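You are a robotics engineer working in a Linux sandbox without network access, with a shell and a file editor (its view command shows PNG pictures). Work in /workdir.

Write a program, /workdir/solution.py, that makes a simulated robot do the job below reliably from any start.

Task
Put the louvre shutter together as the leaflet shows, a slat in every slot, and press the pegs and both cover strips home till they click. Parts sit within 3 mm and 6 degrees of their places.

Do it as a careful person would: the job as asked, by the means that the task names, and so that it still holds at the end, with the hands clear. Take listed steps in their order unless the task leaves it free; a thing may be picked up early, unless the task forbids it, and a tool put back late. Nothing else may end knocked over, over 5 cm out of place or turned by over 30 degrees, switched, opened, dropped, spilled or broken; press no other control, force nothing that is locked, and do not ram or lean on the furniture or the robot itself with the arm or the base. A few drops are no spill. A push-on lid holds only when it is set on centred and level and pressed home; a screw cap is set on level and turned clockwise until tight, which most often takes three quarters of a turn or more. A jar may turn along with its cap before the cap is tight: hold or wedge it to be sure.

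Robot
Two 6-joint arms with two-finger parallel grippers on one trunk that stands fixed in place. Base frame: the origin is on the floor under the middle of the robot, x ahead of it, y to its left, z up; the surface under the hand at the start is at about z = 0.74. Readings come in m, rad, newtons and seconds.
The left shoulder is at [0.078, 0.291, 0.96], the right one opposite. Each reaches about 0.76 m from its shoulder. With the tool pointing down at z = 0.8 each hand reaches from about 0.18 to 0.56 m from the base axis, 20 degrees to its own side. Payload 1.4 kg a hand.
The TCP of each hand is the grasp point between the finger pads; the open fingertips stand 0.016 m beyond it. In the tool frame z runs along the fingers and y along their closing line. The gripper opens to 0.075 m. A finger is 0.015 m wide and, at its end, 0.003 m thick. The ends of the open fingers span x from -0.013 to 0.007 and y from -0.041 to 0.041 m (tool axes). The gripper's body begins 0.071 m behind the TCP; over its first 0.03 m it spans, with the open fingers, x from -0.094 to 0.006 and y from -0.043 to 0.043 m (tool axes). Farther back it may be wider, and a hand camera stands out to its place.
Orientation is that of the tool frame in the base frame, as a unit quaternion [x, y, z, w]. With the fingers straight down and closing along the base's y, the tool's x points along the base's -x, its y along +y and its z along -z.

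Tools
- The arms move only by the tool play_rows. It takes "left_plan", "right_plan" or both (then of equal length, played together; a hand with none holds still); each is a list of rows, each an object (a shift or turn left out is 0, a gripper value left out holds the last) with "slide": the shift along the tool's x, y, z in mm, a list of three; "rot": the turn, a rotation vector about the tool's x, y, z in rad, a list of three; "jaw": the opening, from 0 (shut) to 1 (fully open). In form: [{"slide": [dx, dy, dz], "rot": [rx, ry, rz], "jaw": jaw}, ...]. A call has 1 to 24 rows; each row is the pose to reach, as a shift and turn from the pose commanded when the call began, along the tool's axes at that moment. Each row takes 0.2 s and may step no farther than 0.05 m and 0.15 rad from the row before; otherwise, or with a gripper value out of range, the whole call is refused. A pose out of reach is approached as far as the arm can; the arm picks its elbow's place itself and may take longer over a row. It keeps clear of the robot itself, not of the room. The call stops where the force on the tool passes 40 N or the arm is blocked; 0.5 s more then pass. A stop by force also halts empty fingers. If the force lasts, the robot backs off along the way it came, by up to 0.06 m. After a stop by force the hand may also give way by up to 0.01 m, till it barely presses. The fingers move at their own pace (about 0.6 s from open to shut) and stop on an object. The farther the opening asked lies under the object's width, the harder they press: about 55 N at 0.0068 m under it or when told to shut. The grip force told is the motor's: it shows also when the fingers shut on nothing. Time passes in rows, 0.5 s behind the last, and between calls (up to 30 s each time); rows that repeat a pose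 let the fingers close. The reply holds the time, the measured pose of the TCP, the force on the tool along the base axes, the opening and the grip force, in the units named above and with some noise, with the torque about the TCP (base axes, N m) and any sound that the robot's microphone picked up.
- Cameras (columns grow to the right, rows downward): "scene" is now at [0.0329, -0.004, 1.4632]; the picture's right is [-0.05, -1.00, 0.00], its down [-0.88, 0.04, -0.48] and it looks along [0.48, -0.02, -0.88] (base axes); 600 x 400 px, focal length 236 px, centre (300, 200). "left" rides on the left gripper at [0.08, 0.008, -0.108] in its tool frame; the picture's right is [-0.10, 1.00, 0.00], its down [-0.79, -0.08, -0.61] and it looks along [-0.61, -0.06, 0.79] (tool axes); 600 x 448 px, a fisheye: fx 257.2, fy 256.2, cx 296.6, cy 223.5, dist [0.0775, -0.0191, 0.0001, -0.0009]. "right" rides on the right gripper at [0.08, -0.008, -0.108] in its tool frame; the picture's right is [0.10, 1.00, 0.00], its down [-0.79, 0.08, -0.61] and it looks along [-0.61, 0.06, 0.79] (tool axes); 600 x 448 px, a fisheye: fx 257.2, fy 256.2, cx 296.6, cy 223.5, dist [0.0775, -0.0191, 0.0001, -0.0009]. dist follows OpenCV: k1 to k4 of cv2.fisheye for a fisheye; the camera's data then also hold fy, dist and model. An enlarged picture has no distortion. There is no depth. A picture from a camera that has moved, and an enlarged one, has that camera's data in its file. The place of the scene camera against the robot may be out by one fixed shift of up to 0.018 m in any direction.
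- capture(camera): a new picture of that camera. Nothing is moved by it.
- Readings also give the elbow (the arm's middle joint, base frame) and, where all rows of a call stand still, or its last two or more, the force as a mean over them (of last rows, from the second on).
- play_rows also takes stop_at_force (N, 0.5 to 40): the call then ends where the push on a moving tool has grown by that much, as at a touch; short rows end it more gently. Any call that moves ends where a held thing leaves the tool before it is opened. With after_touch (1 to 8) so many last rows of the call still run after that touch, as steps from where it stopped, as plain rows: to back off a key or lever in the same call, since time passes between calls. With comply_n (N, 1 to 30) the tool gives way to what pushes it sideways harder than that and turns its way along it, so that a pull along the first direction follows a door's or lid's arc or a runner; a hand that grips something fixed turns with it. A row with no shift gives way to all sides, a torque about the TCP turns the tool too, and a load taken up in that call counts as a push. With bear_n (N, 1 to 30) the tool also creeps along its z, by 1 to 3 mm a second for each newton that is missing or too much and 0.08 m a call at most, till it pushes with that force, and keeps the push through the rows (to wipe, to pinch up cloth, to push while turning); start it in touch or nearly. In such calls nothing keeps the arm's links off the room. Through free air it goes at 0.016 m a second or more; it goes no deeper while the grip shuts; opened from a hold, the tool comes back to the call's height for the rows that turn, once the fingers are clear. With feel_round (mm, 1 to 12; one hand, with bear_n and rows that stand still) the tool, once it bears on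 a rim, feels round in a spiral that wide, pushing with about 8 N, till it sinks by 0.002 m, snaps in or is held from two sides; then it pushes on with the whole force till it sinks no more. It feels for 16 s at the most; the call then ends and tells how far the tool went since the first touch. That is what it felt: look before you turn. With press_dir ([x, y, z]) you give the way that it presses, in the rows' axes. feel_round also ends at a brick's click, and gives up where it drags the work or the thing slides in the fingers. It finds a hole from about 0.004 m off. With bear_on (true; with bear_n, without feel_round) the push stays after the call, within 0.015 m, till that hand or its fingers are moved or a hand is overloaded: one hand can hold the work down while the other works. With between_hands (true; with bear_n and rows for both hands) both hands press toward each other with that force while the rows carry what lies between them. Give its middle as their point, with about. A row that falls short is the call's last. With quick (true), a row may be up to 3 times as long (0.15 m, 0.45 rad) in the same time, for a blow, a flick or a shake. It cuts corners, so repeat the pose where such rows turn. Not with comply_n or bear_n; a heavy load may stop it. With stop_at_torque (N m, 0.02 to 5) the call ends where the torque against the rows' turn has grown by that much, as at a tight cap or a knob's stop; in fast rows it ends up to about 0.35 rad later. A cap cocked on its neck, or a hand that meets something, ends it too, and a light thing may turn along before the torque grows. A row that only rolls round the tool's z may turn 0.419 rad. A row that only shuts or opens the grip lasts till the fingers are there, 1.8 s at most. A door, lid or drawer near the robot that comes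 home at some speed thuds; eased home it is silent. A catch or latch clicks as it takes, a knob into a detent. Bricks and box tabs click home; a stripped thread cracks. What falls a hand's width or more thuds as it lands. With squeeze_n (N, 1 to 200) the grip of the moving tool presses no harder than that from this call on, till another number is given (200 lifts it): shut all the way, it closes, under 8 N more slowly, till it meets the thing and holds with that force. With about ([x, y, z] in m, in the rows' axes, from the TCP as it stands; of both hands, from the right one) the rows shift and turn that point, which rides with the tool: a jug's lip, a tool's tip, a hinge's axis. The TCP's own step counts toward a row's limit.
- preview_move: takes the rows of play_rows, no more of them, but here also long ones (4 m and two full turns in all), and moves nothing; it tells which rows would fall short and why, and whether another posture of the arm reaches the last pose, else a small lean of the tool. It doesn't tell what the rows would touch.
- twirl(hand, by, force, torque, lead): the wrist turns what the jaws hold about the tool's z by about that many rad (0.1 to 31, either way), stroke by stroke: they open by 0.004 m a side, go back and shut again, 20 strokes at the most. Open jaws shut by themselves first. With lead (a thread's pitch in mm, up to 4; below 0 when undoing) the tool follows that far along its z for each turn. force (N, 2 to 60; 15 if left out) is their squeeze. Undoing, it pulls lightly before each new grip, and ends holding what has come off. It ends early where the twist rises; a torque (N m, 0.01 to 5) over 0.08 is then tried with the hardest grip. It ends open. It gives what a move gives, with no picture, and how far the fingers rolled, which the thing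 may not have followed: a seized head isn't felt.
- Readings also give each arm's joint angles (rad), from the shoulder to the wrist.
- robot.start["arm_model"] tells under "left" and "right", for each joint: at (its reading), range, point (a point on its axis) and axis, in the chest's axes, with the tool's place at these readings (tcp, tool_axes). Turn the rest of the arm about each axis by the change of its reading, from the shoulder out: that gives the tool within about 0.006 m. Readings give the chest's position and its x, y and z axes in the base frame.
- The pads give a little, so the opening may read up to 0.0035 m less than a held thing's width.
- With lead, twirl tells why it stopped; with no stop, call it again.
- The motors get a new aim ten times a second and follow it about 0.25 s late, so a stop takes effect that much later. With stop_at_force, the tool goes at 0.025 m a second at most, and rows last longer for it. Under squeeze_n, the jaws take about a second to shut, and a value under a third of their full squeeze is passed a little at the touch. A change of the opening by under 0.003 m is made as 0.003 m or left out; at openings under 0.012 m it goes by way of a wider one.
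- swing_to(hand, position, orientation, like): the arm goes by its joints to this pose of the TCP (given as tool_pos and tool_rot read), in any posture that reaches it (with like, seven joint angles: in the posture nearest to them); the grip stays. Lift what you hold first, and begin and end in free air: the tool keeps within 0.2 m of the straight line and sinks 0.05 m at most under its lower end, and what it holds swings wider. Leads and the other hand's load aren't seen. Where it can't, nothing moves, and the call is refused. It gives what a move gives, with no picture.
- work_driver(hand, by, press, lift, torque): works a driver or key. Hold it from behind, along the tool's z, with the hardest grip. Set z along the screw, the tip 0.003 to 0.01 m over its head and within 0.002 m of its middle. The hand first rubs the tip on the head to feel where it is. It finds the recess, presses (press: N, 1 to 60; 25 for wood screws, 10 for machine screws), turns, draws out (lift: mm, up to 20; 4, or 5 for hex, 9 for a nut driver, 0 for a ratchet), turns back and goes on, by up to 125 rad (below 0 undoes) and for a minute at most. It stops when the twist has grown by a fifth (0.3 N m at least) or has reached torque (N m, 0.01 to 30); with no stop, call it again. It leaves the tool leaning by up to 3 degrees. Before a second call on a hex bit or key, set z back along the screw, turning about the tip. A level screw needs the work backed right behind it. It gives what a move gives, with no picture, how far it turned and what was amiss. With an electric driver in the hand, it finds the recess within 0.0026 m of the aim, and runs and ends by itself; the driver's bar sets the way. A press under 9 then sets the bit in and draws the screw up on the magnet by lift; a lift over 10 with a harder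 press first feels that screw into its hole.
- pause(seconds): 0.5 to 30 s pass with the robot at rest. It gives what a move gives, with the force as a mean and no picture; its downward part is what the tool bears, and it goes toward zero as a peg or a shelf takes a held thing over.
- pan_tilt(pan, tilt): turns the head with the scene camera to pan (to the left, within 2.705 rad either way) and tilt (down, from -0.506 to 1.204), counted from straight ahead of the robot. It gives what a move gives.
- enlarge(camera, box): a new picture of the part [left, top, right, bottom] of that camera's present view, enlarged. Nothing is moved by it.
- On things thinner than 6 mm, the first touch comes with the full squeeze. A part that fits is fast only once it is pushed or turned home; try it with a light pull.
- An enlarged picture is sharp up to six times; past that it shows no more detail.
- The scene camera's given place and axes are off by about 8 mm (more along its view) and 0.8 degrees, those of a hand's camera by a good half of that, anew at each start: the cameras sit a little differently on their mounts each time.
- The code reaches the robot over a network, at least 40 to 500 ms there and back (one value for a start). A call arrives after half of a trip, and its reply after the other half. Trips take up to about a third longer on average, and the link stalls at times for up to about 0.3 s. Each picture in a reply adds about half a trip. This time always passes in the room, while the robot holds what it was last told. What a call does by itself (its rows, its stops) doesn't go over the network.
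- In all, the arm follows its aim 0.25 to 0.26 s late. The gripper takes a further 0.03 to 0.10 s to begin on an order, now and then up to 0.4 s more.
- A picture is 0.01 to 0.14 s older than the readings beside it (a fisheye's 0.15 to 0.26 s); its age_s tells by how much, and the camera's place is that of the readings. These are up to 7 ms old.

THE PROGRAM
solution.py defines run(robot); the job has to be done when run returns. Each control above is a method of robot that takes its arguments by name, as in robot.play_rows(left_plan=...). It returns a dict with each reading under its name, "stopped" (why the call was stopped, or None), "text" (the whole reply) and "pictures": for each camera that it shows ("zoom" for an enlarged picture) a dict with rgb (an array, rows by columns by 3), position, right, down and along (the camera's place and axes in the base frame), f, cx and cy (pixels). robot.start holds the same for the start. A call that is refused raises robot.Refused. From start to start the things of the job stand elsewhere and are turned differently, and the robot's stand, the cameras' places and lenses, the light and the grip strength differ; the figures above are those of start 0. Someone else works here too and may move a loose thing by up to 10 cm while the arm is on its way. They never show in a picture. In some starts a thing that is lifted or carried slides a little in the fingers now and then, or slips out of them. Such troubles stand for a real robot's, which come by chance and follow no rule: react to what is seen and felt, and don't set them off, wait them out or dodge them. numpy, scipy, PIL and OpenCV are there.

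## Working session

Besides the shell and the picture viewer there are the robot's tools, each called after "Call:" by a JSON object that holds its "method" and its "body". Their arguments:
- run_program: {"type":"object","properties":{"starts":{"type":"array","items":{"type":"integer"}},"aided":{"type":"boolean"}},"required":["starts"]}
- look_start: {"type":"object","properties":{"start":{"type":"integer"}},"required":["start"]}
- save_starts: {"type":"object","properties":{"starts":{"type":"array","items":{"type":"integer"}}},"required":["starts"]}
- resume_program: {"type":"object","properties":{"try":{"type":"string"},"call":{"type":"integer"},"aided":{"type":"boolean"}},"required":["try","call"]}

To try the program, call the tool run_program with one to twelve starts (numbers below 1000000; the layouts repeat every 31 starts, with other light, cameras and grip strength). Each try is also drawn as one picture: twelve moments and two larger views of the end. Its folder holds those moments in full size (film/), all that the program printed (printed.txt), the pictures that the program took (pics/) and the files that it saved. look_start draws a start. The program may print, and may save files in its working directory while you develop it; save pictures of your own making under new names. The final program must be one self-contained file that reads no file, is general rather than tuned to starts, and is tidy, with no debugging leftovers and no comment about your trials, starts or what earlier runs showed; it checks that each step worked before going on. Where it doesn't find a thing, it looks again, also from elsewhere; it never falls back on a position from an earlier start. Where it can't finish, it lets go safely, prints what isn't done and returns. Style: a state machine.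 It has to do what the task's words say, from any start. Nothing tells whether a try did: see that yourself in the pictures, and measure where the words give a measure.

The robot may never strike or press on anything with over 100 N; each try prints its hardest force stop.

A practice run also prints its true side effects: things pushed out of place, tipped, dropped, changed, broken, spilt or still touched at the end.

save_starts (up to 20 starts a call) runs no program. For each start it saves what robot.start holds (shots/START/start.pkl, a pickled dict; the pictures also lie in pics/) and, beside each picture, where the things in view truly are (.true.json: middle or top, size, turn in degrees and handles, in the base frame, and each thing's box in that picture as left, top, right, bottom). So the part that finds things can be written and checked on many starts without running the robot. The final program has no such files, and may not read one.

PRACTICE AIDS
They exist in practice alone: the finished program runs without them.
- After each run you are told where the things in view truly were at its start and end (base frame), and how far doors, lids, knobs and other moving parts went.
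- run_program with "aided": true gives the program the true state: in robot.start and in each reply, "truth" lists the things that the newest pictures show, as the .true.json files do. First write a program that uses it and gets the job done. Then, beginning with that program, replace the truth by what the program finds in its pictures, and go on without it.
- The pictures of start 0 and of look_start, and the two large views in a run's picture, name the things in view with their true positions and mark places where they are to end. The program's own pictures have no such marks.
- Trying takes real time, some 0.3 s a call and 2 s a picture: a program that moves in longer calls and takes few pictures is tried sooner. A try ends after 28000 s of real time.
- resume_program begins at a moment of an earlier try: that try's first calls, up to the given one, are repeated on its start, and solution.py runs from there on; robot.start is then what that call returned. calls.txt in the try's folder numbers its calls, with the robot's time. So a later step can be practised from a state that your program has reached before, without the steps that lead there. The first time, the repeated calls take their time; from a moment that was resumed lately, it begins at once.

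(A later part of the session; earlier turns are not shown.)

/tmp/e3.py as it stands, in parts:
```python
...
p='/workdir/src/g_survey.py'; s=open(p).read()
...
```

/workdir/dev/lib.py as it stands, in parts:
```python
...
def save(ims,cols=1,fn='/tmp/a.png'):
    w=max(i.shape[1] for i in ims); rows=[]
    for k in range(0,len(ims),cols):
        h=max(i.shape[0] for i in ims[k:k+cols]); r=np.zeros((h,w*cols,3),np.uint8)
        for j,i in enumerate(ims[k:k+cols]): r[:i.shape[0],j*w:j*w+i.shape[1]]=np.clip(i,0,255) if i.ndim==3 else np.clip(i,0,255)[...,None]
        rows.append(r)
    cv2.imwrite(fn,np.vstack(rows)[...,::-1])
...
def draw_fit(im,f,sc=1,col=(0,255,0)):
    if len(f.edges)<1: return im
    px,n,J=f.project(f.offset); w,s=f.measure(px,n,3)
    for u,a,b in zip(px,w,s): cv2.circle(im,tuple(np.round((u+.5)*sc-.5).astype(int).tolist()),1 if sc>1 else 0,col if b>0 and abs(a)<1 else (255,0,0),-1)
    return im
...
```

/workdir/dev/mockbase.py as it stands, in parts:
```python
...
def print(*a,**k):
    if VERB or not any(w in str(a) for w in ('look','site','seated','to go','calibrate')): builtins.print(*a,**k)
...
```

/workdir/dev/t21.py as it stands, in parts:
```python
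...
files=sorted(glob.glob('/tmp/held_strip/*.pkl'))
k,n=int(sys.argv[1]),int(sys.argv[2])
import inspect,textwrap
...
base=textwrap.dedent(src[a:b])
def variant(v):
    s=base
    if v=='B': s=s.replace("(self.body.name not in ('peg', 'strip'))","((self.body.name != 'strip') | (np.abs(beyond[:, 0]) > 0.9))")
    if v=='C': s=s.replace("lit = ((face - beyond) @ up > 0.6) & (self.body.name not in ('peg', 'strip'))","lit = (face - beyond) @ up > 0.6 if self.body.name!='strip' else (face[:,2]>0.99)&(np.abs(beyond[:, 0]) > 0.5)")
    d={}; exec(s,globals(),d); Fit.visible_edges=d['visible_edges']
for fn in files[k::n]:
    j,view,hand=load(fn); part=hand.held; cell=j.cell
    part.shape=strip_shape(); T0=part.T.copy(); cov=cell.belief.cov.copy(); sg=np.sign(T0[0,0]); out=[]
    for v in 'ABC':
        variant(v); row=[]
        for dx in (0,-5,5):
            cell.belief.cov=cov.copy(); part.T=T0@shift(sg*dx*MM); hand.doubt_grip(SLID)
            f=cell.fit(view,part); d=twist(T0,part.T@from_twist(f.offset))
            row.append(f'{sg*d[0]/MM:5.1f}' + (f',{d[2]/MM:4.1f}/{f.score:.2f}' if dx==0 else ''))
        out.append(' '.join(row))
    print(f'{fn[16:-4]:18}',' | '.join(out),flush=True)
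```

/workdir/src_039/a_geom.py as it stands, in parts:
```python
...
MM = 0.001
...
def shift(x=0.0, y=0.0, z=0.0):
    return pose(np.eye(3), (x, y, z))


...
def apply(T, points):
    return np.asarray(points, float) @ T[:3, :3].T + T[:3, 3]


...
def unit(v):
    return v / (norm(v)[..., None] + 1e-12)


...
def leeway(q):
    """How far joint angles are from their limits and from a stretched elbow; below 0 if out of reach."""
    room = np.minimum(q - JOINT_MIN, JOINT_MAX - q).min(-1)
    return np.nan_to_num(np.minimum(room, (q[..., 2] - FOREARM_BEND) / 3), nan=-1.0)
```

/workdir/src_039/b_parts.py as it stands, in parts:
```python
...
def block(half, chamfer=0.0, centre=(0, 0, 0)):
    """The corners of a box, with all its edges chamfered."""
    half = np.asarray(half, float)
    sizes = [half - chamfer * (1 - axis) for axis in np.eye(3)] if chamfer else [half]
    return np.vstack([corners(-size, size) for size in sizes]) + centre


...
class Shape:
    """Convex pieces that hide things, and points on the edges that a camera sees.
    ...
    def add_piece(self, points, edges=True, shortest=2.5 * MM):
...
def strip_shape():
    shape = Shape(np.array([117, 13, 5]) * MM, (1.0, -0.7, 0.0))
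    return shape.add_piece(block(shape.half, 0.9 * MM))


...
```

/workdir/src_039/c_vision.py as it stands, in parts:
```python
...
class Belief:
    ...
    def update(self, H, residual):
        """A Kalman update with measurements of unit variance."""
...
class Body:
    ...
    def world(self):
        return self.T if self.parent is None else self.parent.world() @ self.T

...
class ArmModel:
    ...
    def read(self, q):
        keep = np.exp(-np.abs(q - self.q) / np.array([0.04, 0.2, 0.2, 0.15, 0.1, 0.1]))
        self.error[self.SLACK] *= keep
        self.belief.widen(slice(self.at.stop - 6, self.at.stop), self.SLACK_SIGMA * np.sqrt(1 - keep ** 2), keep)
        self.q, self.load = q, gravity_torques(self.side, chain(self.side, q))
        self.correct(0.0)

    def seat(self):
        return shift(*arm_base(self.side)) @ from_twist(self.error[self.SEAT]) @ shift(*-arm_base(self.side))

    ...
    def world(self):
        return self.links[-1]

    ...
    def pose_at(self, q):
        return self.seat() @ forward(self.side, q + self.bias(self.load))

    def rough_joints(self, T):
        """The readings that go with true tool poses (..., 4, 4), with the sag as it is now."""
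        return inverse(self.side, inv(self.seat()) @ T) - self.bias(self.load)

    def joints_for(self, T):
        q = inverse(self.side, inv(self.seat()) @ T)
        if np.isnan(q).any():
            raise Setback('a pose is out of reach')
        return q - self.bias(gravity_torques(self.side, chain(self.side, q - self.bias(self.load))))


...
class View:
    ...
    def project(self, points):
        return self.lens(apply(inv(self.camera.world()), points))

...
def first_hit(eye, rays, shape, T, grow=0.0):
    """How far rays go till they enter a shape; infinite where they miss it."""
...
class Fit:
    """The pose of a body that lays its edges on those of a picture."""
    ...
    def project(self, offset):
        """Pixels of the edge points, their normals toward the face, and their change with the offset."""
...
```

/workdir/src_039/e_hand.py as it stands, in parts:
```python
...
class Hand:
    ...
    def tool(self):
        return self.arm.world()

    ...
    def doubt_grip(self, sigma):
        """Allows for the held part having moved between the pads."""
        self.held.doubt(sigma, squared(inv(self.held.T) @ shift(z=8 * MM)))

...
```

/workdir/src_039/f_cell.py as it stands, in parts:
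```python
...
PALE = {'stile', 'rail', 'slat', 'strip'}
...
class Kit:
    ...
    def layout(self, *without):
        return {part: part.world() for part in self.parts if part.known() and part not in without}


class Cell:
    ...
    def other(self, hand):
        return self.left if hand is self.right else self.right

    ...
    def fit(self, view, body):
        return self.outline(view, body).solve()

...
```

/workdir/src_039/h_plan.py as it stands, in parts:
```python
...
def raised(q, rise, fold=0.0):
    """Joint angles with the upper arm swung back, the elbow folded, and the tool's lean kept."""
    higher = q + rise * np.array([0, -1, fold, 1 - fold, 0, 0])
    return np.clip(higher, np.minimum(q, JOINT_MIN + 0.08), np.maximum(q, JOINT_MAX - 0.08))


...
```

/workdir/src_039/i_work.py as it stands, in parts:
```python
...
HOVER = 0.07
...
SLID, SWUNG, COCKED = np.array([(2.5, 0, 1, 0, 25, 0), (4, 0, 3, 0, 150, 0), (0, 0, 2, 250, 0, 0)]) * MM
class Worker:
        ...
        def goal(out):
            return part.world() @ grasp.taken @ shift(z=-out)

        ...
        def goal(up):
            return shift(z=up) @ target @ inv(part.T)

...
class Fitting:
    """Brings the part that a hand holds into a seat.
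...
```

View /tmp/a.png

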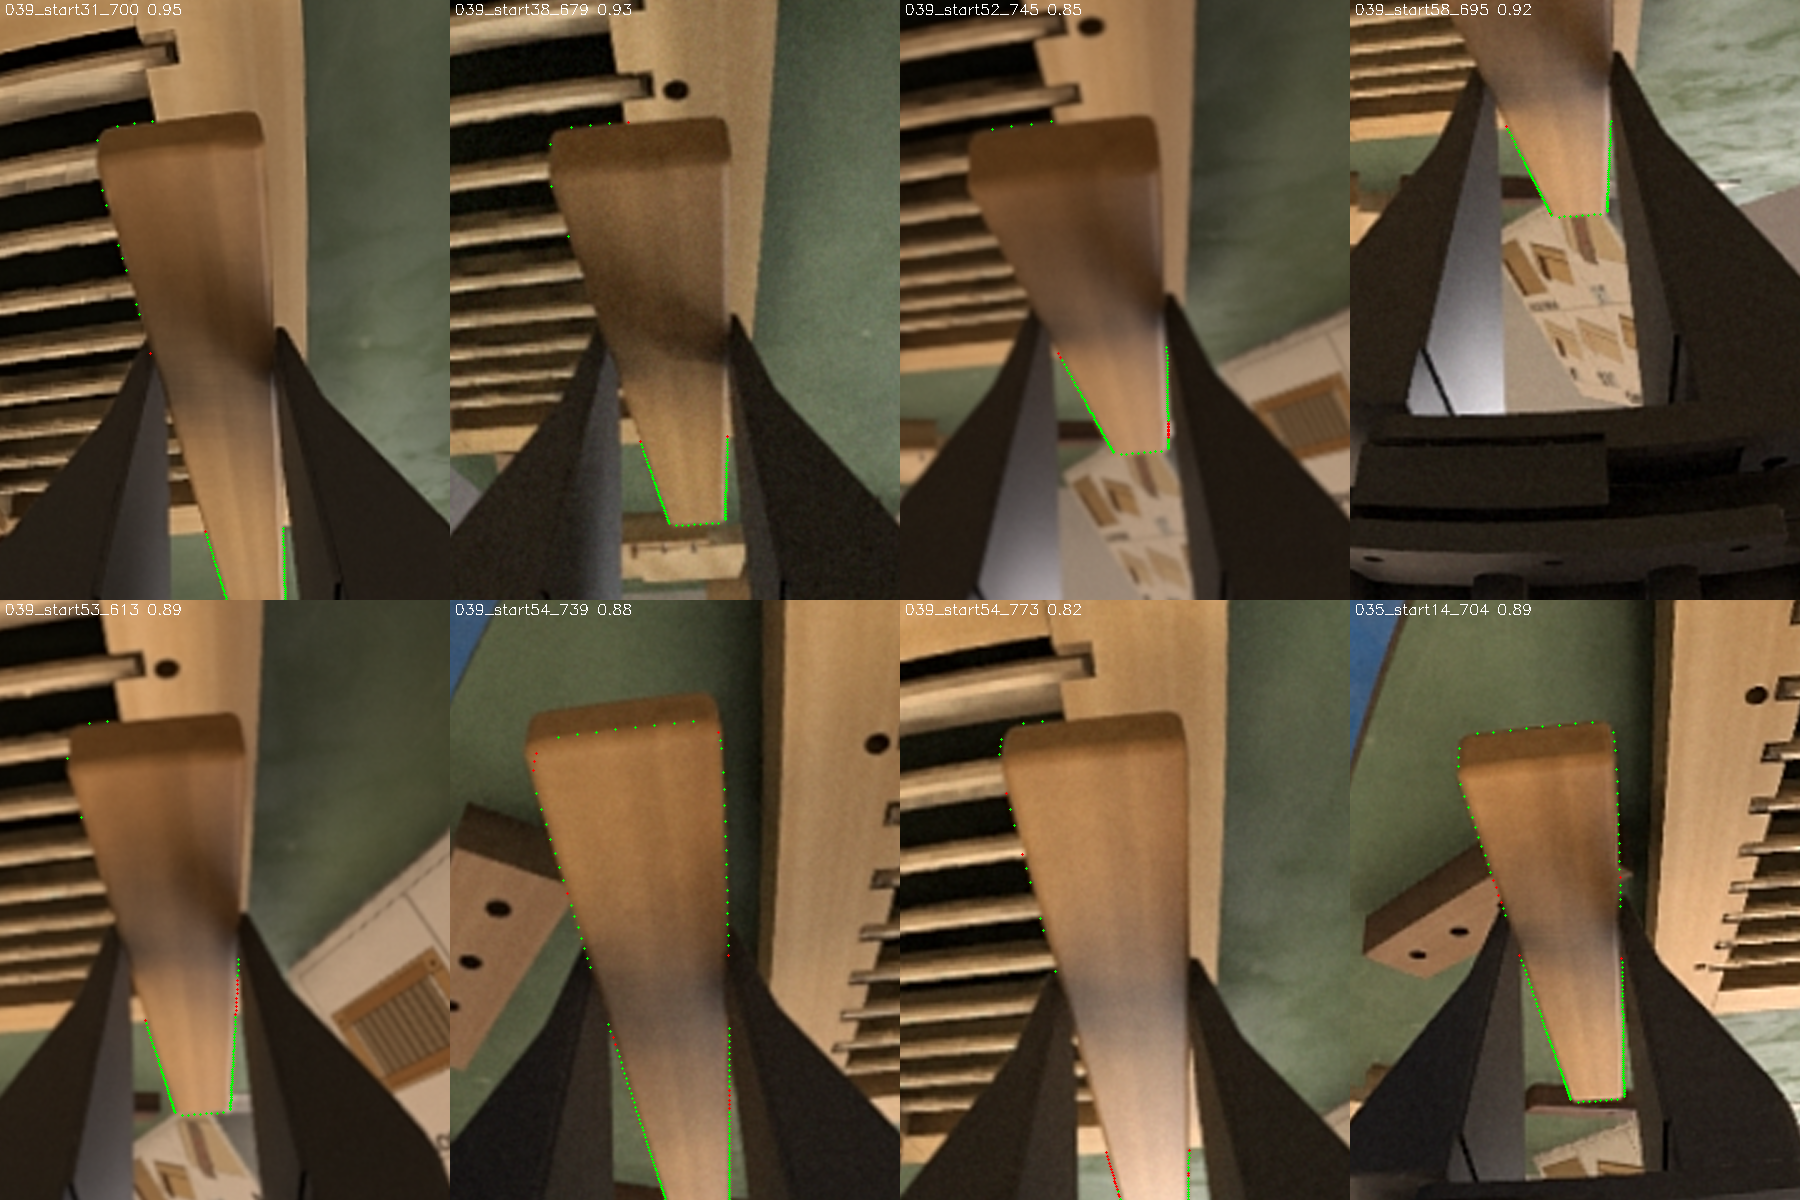

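```bash
cd /workdir; cat > dev/t23.py <<'EOF'
exec(open('/workdir/dev/lib.py').read())
def load(fn):
    m=types.ModuleType('<run_path>'); m.__dict__.update(globals()); sys.modules['<run_path>']=m
    j,view,name=pickle.load(open(fn,'rb'))[0]
    if not hasattr(view,'past'): view.past=False
    return j,view,getattr(j.cell,name)
for a in sys.argv[1:]:
    j,view,hand=load(f'/tmp/held_strip/{a}.pkl'); part=hand.held
    F=Fitting(j.worker,j.move); seat=F.seat
    q = raised(hand.arm.joints_for(F.goal(seat.depth + 8 * MM)), HOVER); T=hand.arm.pose_at(q)
    across=seat.host.world()[:3,1]; box = block(part.shape.half)
    end = apply(part.T, box[box[:, 0] * part.T[0, 0] > 0])
    wood = [(p.shape, U) for p, U in j.kit.layout(part).items() if {'slat'} != {p.name, part.name} <= PALE]
    print(a,hand.name,T[:3,3],'now',hand.tool()[:3,3],'across',across,q)
    o=[]
    for aside in np.arange(-80, 81, 10) * MM:
        U = shift(*aside * across) @ T; eye = apply(U, hand.mount[:3, 3]); rays = unit(apply(U, end) - eye)
        o.append(f'{aside/MM:.0f}:{leeway(hand.arm.rough_joints(U)):.2f}/{int(all(np.isinf(first_hit(eye, rays, shape, W, 6 * MM)).all() for shape, W in wood))}')
    print('  ',*o)
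EOF
python3 dev/t23.py 039_start31_700 039_start38_679 039_start52_745 039_start58_695 039_start53_613 039_start54_739 039_start54_773 039_start45_738 039_start50_593 039_start57_833 039_start59_640; grep -n "def leeway" -A8 src/a_geom.py; grep -n "def raised" -A14 src/*.py
```

```text
039_start31_700 left [ 0.4007 -0.0081  0.836 ] now [ 0.4006 -0.0089  0.8371] across [-0.978  -0.2087 -0.0026] [ 0.7232  0.653   1.5048  0.6339  1.3847 -0.622 ]
   -80:0.29/1 -70:0.31/0 -60:0.33/0 -50:0.35/0 -40:0.36/0 -30:0.38/0 -20:0.39/0 -10:0.41/0 0:0.42/0 10:0.43/0 20:0.45/0 30:0.46/0 40:0.47/0 50:0.48/0 60:0.49/0 70:0.50/0 80:0.51/0
039_start38_679 left [ 0.4415 -0.029   0.8409] now [ 0.4408 -0.029   0.8418] across [-0.9999 -0.0127 -0.002 ] [ 0.645   0.8953  1.0958  0.8101  1.1874 -0.8993]
   -80:-1.00/1 -70:-1.00/0 -60:-1.00/0 -50:0.10/0 -40:0.16/0 -30:0.20/0 -20:0.23/0 -10:0.26/0 0:0.29/0 10:0.31/0 20:0.33/0 30:0.35/0 40:0.37/0 50:0.39/0 60:0.41/0 70:0.42/0 80:0.44/0
039_start52_745 left [ 0.5122 -0.0151  0.8422] now [ 0.514  -0.0157  0.8464] across [-0.9304 -0.3666  0.0007] [ 0.5199  0.9457  1.0483  0.5987  1.1799 -0.6109]
   -80:-1.00/0 -70:-1.00/0 -60:0.04/0 -50:0.12/0 -40:0.16/0 -30:0.19/0 -20:0.22/0 -10:0.25/0 0:0.27/0 10:0.29/0 20:0.31/0 30:0.33/0 40:0.34/0 50:0.36/0 60:0.37/0 70:0.39/0 80:0.40/0
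039_start58_695 left [ 0.5186 -0.0437  0.8441] now [ 0.5165 -0.0447  0.8434] across [-0.9156 -0.4022 -0.0002] [ 0.5411  1.036   0.876   0.7221  1.2122 -0.5158]
   -80:-1.00/0 -70:-1.00/0 -60:-1.00/0 -50:-1.00/0 -40:0.04/0 -30:0.11/0 -20:0.15/0 -10:0.19/0 0:0.21/0 10:0.23/0 20:0.26/0 30:0.27/0 40:0.29/0 50:0.31/0 60:0.32/0 70:0.34/0 80:0.35/0
039_start53_613 left [ 0.4951 -0.0751  0.8437] now [ 0.4977 -0.0771  0.8473] across [-0.9273 -0.3744  0.0012] [ 0.653   1.0176  0.8713  0.7877  1.3279 -0.4788]
   -80:-1.00/1 -70:-1.00/0 -60:-1.00/0 -50:-1.00/0 -40:0.08/0 -30:0.13/0 -20:0.16/0 -10:0.19/0 0:0.21/0 10:0.23/0 20:0.25/0 30:0.27/0 40:0.28/0 50:0.30/0 60:0.31/0 70:0.32/0 80:0.33/0
039_start54_739 left [ 0.3745 -0.0691  0.8363] now [ 0.3339 -0.1022  0.8335] across [-0.7679 -0.6405  0.0018] [ 0.8617  0.8258  1.2315  0.8007  1.5336 -0.0051]
   -80:0.31/0 -70:0.31/0 -60:0.32/0 -50:0.32/0 -40:0.32/0 -30:0.33/0 -20:0.33/0 -10:0.33/0 0:0.33/0 10:0.33/0 20:0.33/0 30:0.33/0 40:0.33/0 50:0.33/1 60:0.32/1 70:0.32/1 80:0.32/1
039_start54_773 left [0.4865 0.0225 0.8435] now [0.4857 0.0224 0.8397] across [-0.7662 -0.6426  0.0026] [ 0.5735  0.9278  1.0223  0.9092  1.4509 -0.2631]
   -80:0.13/1 -70:0.15/1 -60:0.17/0 -50:0.19/0 -40:0.21/0 -30:0.22/0 -20:0.24/0 -10:0.25/0 0:0.26/0 10:0.27/0 20:0.28/0 30:0.29/0 40:0.29/0 50:0.30/0 60:0.31/0 70:0.31/0 80:0.32/0
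039_start45_738 left [ 0.5239 -0.0359  0.8438] now [ 0.5242 -0.0355  0.845 ] across [-0.8442 -0.5361  0.0014] [ 0.5418  0.9849  0.9839  0.6125  1.3    -0.3539]
   -80:-1.00/0 -70:0.03/0 -60:0.10/0 -50:0.14/0 -40:0.17/0 -30:0.19/0 -20:0.21/0 -10:0.23/0 0:0.25/0 10:0.26/0 20:0.28/0 30:0.29/0 40:0.30/0 50:0.31/0 60:0.32/0 70:0.33/0 80:0.34/0
039_start50_593 left [ 0.4372 -0.0252  0.8415] now [ 0.4367 -0.029   0.8405] across [-0.9826 -0.186   0.0003] [ 0.6931  0.8677  1.1155  0.845   1.3911 -0.7171]
   -80:-1.00/1 -70:0.04/0 -60:0.12/0 -50:0.16/0 -40:0.20/0 -30:0.22/0 -20:0.25/0 -10:0.27/0 0:0.29/0 10:0.31/0 20:0.33/0 30:0.34/0 40:0.36/0 50:0.37/0 60:0.39/0 70:0.40/0 80:0.41/0
039_start57_833 left [0.5066 0.08   0.8413] now [0.5053 0.0791 0.8411] across [-0.9999 -0.0154 -0.0027] [ 0.475   0.9336  0.9975  1.0443  1.3139 -1.0568]
   -80:-1.00/1 -70:-1.00/0 -60:-1.00/0 -50:-1.00/0 -40:0.05/0 -30:0.13/0 -20:0.18/0 -10:0.22/0 0:0.25/0 10:0.28/0 20:0.31/0 30:0.33/0 40:0.36/0 50:0.38/0 60:0.40/0 70:0.42/0 80:0.43/0
039_start59_640 left [0.4301 0.0349 0.8387] now [0.4288 0.034  0.8379] across [-0.4891 -0.8722 -0.0013] [0.6376 0.6846 1.4695 0.6385 1.6329 0.1929]
   -80:0.42/1 -70:0.42/1 -60:0.42/0 -50:0.42/0 -40:0.42/0 -30:0.42/0 -20:0.41/0 -10:0.41/0 0:0.41/0 10:0.41/0 20:0.40/0 30:0.40/0 40:0.39/0 50:0.39/0 60:0.38/0 70:0.38/0 80:0.37/0
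183:def leeway(q):
184-    """How far joint angles are from their limits and from a stretched elbow; below 0 if out of reach."""
185-    room = np.minimum(q - JOINT_MIN, JOINT_MAX - q).min(-1)
186-    return np.nan_to_num(np.minimum(room, (q[..., 2] - FOREARM_BEND) / 3), nan=-1.0)
src/h_plan.py:22:def raised(q, rise, fold=0.0):
src/h_plan.py-23-    """Joint angles with the upper arm swung back, the elbow folded, and the tool's lean kept."""
src/h_plan.py-24-    higher = q + rise * np.array([0, -1, fold, 1 - fold, 0, 0])
src/h_plan.py-25-    return np.clip(higher, np.minimum(q, JOINT_MIN + 0.08), np.maximum(q, JOINT_MAX - 0.08))
src/h_plan.py-26-
src/h_plan.py-27-
src/h_plan.py-28-# A hand takes a part with a grasp, and uses a skill to bring it to a target pose, which may be that of a seat.
src/h_plan.py-29-Move = collections.namedtuple('Move', 'cost skill hand part grasp target seat', defaults=[None])
src/h_plan.py-30-
src/h_plan.py-31-
src/h_plan.py-32-def dearer(move, cost):
src/h_plan.py-33-    return move._replace(cost=move.cost + cost)
src/h_plan.py-34-
src/h_plan.py-35-
src/h_plan.py-36-def cheapest(moves):
```

```bash
cd /workdir; python3 - <<'EOF'
s=open('dev/t21.py').read()
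a=s.index('def variant(v):'); b=s.index('for fn in files')
s=s[:a]+'''def variant(v):
    s=base
    if v in 'BDE': s=s.replace("(self.body.name not in ('peg', 'strip'))","((self.body.name != 'strip') | (np.abs(beyond[:, 0]) > 0.9))")
    if v in 'DE':
        s=s.replace("""            keep &= first_hit(eye, past, other, U) >= own
""","""            behind = first_hit(eye, past, other, U) < own
            flip = behind & (np.abs(edges[:, 3, 0]) > 0.5) & (edges[:, 3, 2] < 0.1) & (other.half.min() > 10 * MM)
            flips |= flip
            keep &= ~behind | flip
""").replace("    for other, U, grow","    flips = np.zeros(len(edges), bool)\\n    for other, U, grow").replace("    return edges[keep]","    edges[flips, 2] *= -1\\n    return edges[keep]")
        assert 'flips |=' in s
    d={}; exec(s,globals(),d); Fit.visible_edges=d['visible_edges']
def dense():
    sh=strip_shape(); fine=Shape(sh.half,sh.colour,1.2*MM).add_piece(block(sh.half,0.9*MM))
    sh.edges=np.vstack([sh.edges[np.abs(sh.edges[:,1,0])>0.5],fine.edges[np.abs(fine.edges[:,1,0])<0.5]]); return sh
'''+s[b:]
s=s.replace("for v in 'ABC':\n        variant(v); row=[]","for v in 'ADE':\n        variant(v); row=[]; part.shape=dense() if v=='E' else strip_shape()")
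open('dev/t21.py','w').write(s)
EOF
(python3 dev/t21.py 0 2 > /tmp/o0 & python3 dev/t21.py 1 2 > /tmp/o1; wait); sort /tmp/o0 /tmp/o1
```

```text
035_start12_646     -0.7,-0.6/0.84  -0.8  -0.6 |  -0.6,-0.7/0.83  -0.8  -0.5 |  -0.7,-0.8/0.84  -0.9  -0.7
035_start12_696     -0.6,-0.7/0.93  -5.3   0.4 |  -0.8,-0.8/0.90  -1.4  -0.3 |  -0.9,-0.8/0.88  -1.4  -0.4
035_start13_616     -0.3,-0.3/0.85  -0.4  -0.2 |  -0.2,-0.3/0.85  -0.3  -0.1 |  -0.3,-0.5/0.85  -0.4  -0.2
035_start13_646      0.7, 0.1/0.94  -6.2   3.2 |   0.1,-0.1/0.89  -0.2   0.2 |   0.0,-0.0/0.82  -0.1   0.1
035_start14_704     -0.3,-0.3/0.90  -8.2  -0.1 |  -0.3,-0.3/0.87  -8.2   0.4 |  -0.3,-0.3/0.84  -0.5  -0.2
035_start14_737     -0.7,-1.9/0.80  -7.4   4.9 |  -0.4,-1.7/0.79  -2.8   0.4 |  -2.7,-0.6/0.76  -3.1  -1.9
035_start15_753     -0.5,-0.2/0.84  -0.8  -0.3 |  -0.5,-0.2/0.82  -0.8  -0.3 |  -0.5,-0.2/0.76  -0.7  -0.2
035_start15_785     -0.6,-0.4/0.80  -5.3   4.1 |  -0.5,-0.4/0.78  -4.8   0.3 |  -0.6,-0.4/0.74  -1.3   0.1
035_start16_550     -0.5,-2.0/0.94  -0.7  -0.3 |  -0.4,-2.0/0.93  -0.6  -0.2 |  -0.5,-1.8/0.94  -0.6  -0.3
035_start16_582      0.0,-0.5/0.88  -5.0   5.0 |  -0.3,-0.6/0.81  -0.7   0.4 |  -0.4,-0.9/0.72  -0.9  -0.2
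035_start16_597     -0.3, 0.2/0.73  -5.2   5.9 |  -0.8, 0.2/0.67  -1.3   0.2 |  -0.6,-0.4/0.64  -1.1  -0.3
035_start18_803     -0.6,-0.6/0.93  -0.7  -0.5 |  -0.6,-0.6/0.89  -0.7   0.2 |  -0.5,-0.6/0.86  -0.7  -0.4
035_start18_839     -0.8,-0.5/0.92  -5.1   3.5 |  -0.7,-0.6/0.91  -4.4  -0.0 |  -0.8,-0.6/0.86  -4.3  -0.5
035_start3_605      -0.4,-2.6/0.94  -0.5  -0.3 |  -0.4,-2.3/0.94  -0.4  -0.1 |  -0.4,-2.1/0.94  -0.4   0.2
035_start3_640       0.1,-1.9/0.88  -4.5   5.1 |  -0.7,-2.0/0.86  -1.1   7.3 |  -0.6,-0.1/0.80  -0.7  -0.4
035_start3_651      -2.8, 0.7/0.92  -4.2   5.0 |  -0.5, 1.0/0.88  -1.0   8.8 |  -0.5, 1.0/0.86  -0.5  -0.6
035_start9_593       0.3, 0.1/0.89  -5.0   0.4 |   0.3, 0.1/0.88   0.2   0.4 |   0.3, 0.1/0.87   0.2   0.4
035_start9_626       0.0,-2.0/0.80  -5.0   5.3 |  -1.2,-2.0/0.76  -3.8  -0.5 |  -1.2,-2.0/0.66  -1.8  -0.5
036_start0_597      -0.5,-1.5/0.92  -4.1  -0.3 |  -0.5,-1.5/0.92  -0.5  -0.3 |  -0.1,-0.0/0.92  -0.5  -0.0
036_start0_625       2.7,-1.4/0.76  -4.9   5.1 |   3.5,-1.1/0.83  -4.9   3.5 |   3.5,-1.0/0.85   3.2   3.6
036_start10_878     -0.1,-2.3/0.93  -0.2   0.1 |  -0.0,-2.2/0.93  -0.2   0.1 |  -0.1,-2.2/0.94  -0.3   0.0
036_start10_888     -0.5,-2.0/0.96  -0.6  -0.4 |  -0.5,-1.9/0.96  -0.7  -0.4 |  -0.6,-1.9/0.96  -0.7  -0.5
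036_start17_603      0.7,-0.1/0.77   0.6   0.7 |   0.7,-0.1/0.69   0.6   0.7 |   0.7, 1.3/0.65   0.7   0.7
036_start17_633      1.2,-0.9/0.75  -5.0   5.0 |   1.1,-1.3/0.50   1.0   3.3 |   1.1,-1.7/0.46   0.6   3.3
036_start4_554       0.2,-0.1/0.87  -0.5   0.2 |   0.2,-0.1/0.87  -0.4   0.2 |   0.2,-0.0/0.88  -0.4   0.3
036_start4_584      -1.7,-0.5/0.96  -4.7   0.7 |  -1.6,-0.6/0.94  -4.8   0.5 |  -1.7,-0.6/0.90  -1.7   0.3
036_start6_648      -0.6,-1.0/0.85  -0.7   2.7 |   2.6,-1.1/0.86   2.5   3.1 |   2.5,-1.2/0.88   2.5   2.6
036_start6_685       0.4, 0.2/0.90  -4.5   0.5 |   0.0, 0.1/0.89  -0.2   0.2 |   0.1, 0.1/0.89  -0.2   0.2
038_start20_915     -0.4,-0.6/0.85  -6.3  -0.3 |  -0.4,-0.6/0.85  -0.5  -0.2 |  -0.4,-0.7/0.87  -0.5  -0.3
038_start20_946     -0.8,-0.3/0.95  -5.4   0.9 |  -1.0,-0.7/0.90  -1.5  -0.4 |  -1.2,-0.7/0.83  -1.6  -0.9
038_start20_960      1.0,-0.3/0.98  -4.4   1.9 |  -0.2,-0.6/0.91  -0.8   0.2 |  -0.0,-0.4/0.85  -0.9  -0.0
038_start21_628      3.3, 0.9/0.87   0.1   3.3 |   3.3, 0.9/0.86   3.3   3.3 |   3.3, 0.9/0.87   2.7   3.3
038_start21_643      0.1,-0.2/0.89   0.0   0.1 |   0.1,-0.2/0.88   0.0   0.1 |   0.0,-0.2/0.88   0.0   0.1
038_start21_700      0.0,-1.2/0.79  -4.7   5.1 |  -7.3,-1.4/0.71  -7.9   5.1 |  -7.5,-1.3/0.58  -7.9   7.0
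038_start25_662     -0.1,-0.4/0.91  -5.8  -0.0 |  -0.1,-0.3/0.90  -0.2  -0.0 |  -0.2,-0.3/0.89  -0.2  -0.1
038_start25_715      0.7,-1.8/0.67  -4.2   5.7 |  -0.2,-2.1/0.58  -4.7   5.7 |  -3.2,-2.1/0.48  -4.5   3.0
038_start25_801     -0.0, 0.0/0.00  -5.0   5.0 |  -0.0, 0.0/0.00  -5.0   5.0 |  -0.0, 0.0/0.00  -2.7   5.0
038_start25_814     -0.2, 4.2/0.81  -5.2   4.8 |  -0.2, 4.2/0.81  -5.2   4.8 |  -0.2, 4.2/0.81  -2.3   4.8
038_start25_914     -0.4,-1.0/0.87  -0.6   5.1 |  -0.4,-1.0/0.87  -0.6   5.1 |  -0.7,-1.4/0.89  -0.4  -0.1
038_start28_783     -4.4,-0.0/0.80  -4.6   0.8 |   0.7, 0.6/0.76  -4.6   0.9 |   1.4, 0.7/0.72  -4.6   1.6
038_start28_798     -0.4,-0.5/0.82  -0.5  -0.2 |  -0.4,-0.5/0.78  -0.5   5.3 |  -0.4,-0.5/0.75  -0.5   5.3
038_start29_683      2.5,-3.4/0.93  -1.0   2.6 |   2.5,-3.4/0.92   2.4   2.5 |   2.4,-3.5/0.92   2.3   2.5
038_start29_718      0.2, 0.8/0.94  -4.1   2.3 |  -0.1, 0.5/0.90  -0.2  -0.1 |  -0.2,-1.1/0.83  -0.2  -0.2
038_start30_741      0.4, 0.0/0.85  -4.1   2.6 |   0.8, 0.0/0.82   0.6   1.0 |   0.6,-0.1/0.81   0.2   0.9
038_start30_769      0.4, 0.3/0.50  -4.5   4.2 |  -0.0,-0.5/0.56  -0.2   0.2 |  -0.1,-0.7/0.66  -0.2  -0.0
039_start31_667     -0.6,-1.3/0.94  -0.6  -0.6 |  -0.6,-1.1/0.94  -0.6  -0.6 |  -0.7,-1.2/0.94  -0.7  -0.7
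039_start31_700      0.1,-0.3/0.95  -4.8   0.9 |  -0.4,-0.7/0.92  -0.6  -0.3 |  -0.5,-0.8/0.90  -0.7  -0.5
039_start31_711     -0.4, 0.4/0.88  -0.1   7.9 |  -0.6, 0.3/0.85  -0.8  -0.4 |  -0.6, 0.2/0.83  -0.7  -0.5
039_start38_651     -0.2,-2.0/0.95  -0.3   0.2 |  -0.2,-1.9/0.94  -0.3   0.2 |  -0.3,-2.0/0.93  -0.4   0.2
039_start38_679     -0.1,-0.4/0.93  -5.3   0.5 |  -0.5,-0.7/0.86  -1.3  -0.3 |  -0.6,-0.7/0.80  -1.5  -0.4
039_start44_792     -7.8,-0.8/0.79  -8.3   0.4 |   1.1,-0.0/0.74  -8.3   1.4 |  -7.7,-0.7/0.70  -8.1   1.5
039_start44_805     -0.4, 0.5/0.77  -0.8  -0.1 |  -0.4, 0.5/0.73  -0.9   8.2 |  -0.2, 0.8/0.66  -0.6   8.4
039_start44_893     -0.0, 0.6/0.75  -0.3   8.5 |  -0.0, 0.6/0.71  -0.3   8.5 |  -0.4,-0.2/0.68  -0.9   9.7
039_start44_910      0.7, 0.4/0.73   0.3   0.9 |   0.6, 0.3/0.70   0.3   8.9 |   0.9, 1.4/0.60   0.4  10.2
039_start45_707      0.3, 0.1/0.91   0.2   0.4 |   0.3, 0.1/0.88   0.1   0.4 |   0.2, 0.1/0.86   0.1   0.4
039_start45_738      0.1,-1.7/0.82  -4.9   5.1 |  -0.4,-2.2/0.80  -3.1   0.5 |  -3.1,-0.6/0.77  -3.5  -2.8
039_start45_752      0.5,-0.8/0.84  -3.6   5.8 |  -2.4,-0.6/0.84  -2.8  -1.9 |  -2.1,-0.4/0.82  -2.5  -1.7
039_start50_560     -0.5,-1.2/0.89  -3.6  -0.4 |  -0.5,-1.1/0.89  -0.6  -0.3 |  -0.5,-1.1/0.90  -0.7  -0.4
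039_start50_593      0.2, 0.0/0.91  -4.1   0.5 |  -0.5,-0.4/0.90  -4.2  -0.4 |  -0.5,-0.5/0.89  -0.6  -0.5
039_start52_709     -0.5,-0.5/0.89  -6.0  -0.4 |  -0.4,-0.5/0.89  -0.5  -0.3 |  -0.4,-0.5/0.89  -0.5  -0.3
039_start52_745     -0.2,-0.7/0.86  -5.3   3.5 |  -0.6,-0.8/0.79  -0.9  -0.2 |  -1.0,-1.0/0.74  -0.8  -0.7
039_start53_581      0.0, 0.0/0.88  -5.5   0.1 |   0.2,-0.0/0.87   0.0   0.3 |   0.0,-0.2/0.86  -0.0   0.2
039_start53_613      0.4, 0.1/0.85  -5.3   0.9 |  -0.3,-0.2/0.88  -0.8  -0.1 |  -0.4,-0.1/0.86  -0.7  -0.3
039_start53_626     -0.6,-0.3/0.93  -4.4   4.2 |  -0.2,-0.0/0.85  -1.0   6.5 |  -0.0, 0.1/0.81  -0.6  -0.0
039_start53_723     -0.0, 0.2/0.96  -5.0   5.0 |  -0.2, 0.1/0.50  -9.5   6.0 |   6.0, 0.5/0.34  -9.5   5.4
039_start53_734      0.0,-0.9/0.88  -5.0   4.6 |  -8.5,-0.1/0.31  -9.2   5.1 |  -8.6,-0.1/0.34  -9.1   4.7
039_start53_842      0.0, 0.5/0.64  -5.0   5.1 |   1.7, 0.3/0.75   1.5   1.8 |   1.8, 0.3/0.83   1.6   1.8
039_start53_857      0.0, 1.2/0.61  -5.0   3.1 |   1.2, 0.5/0.78   1.1   3.7 |   1.1,-0.5/0.74   1.0   3.6
039_start54_739      4.3, 0.0/0.90  -0.6   4.3 |   4.3, 0.0/0.87  -0.6   4.3 |   4.2,-0.1/0.85   4.2   4.3
039_start54_773      0.4, 0.3/0.80  -6.1   0.6 |  -0.1,-0.2/0.80  -0.8  -0.1 |  -0.3,-0.3/0.82  -1.0  -0.2
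039_start54_788     -4.2,-0.5/0.84  -3.9   1.0 |   0.4,-0.2/0.75  -0.5   0.4 |   0.2,-0.4/0.74  -1.8   0.2
039_start57_802      0.2, 0.1/0.94  -0.3   0.2 |   0.2, 0.1/0.94  -0.3   0.2 |   0.1, 0.1/0.94  -0.3   0.2
039_start57_833      0.4,-0.2/0.93  -3.4   3.5 |   0.2,-0.4/0.83  -3.1   0.2 |   0.2,-0.5/0.76  -1.3   0.2
039_start58_665     -0.2,-0.2/0.87  -0.4  -0.1 |  -0.2,-0.3/0.85  -0.3  -0.0 |  -0.2,-0.2/0.82  -0.3  -0.1
039_start58_695     -1.1,-0.4/0.89  -5.7   5.9 |  -0.5,-0.3/0.87  -3.9   0.1 |  -0.4,-0.2/0.82  -0.8   0.3
039_start59_610      0.0, 0.0/0.90  -0.2   0.1 |  -0.0,-0.0/0.85  -0.0   0.6 |   0.2,-0.3/0.83  -0.1   0.4
039_start59_640      0.0, 0.2/0.91  -4.0   2.7 |  -0.1,-0.5/0.91  -0.3   0.0 |  -0.2,-0.6/0.92  -0.3  -0.2
```

```bash
cd /workdir; python3 - <<'EOF'
s=open('dev/t21.py').read()
s=s[:s.index('for fn in files')].replace("k,n=int(sys.argv[1]),int(sys.argv[2])","")+'''
ims=[]; variant('E')
for a in sys.argv[1:]:
    a,sc=(a.split(':')+['1'])[:2]
    j,view,hand=load(f'/tmp/held_strip/{a}.pkl'); part=hand.held; part.shape=dense(); hand.doubt_grip(SLID*float(sc))
    f=j.cell.fit(view,part); im=cv2.resize(np.uint8(view.rgb),None,fx=4,fy=4,interpolation=cv2.INTER_CUBIC); draw_fit(im,f,4)
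    c=(view.project(apply(part.world(),np.array([[np.sign(part.T[0,0])*0.117,0,0]])))[0]*4).astype(int); y=max(c[1]-150,0)
    im=im[y:y+450,c[0]-225:c[0]+225].copy(); cv2.putText(im,f'{a} {f.score:.2f} {f.offset[0]*1e3:.1f}',(4,14),0,.5,(255,255,255)); ims.append(im)
save(ims,4)
'''
open('dev/t24.py','w').write(s)
EOF
python3 dev/t24.py 039_start44_792 039_start44_792:0.2 038_start21_700 038_start21_700:0.2 038_start25_715 036_start17_633 039_start45_738 039_start57_833 039_start31_667 035_start16_582 035_start9_626 039_start52_745
```

```text
(no output)
```

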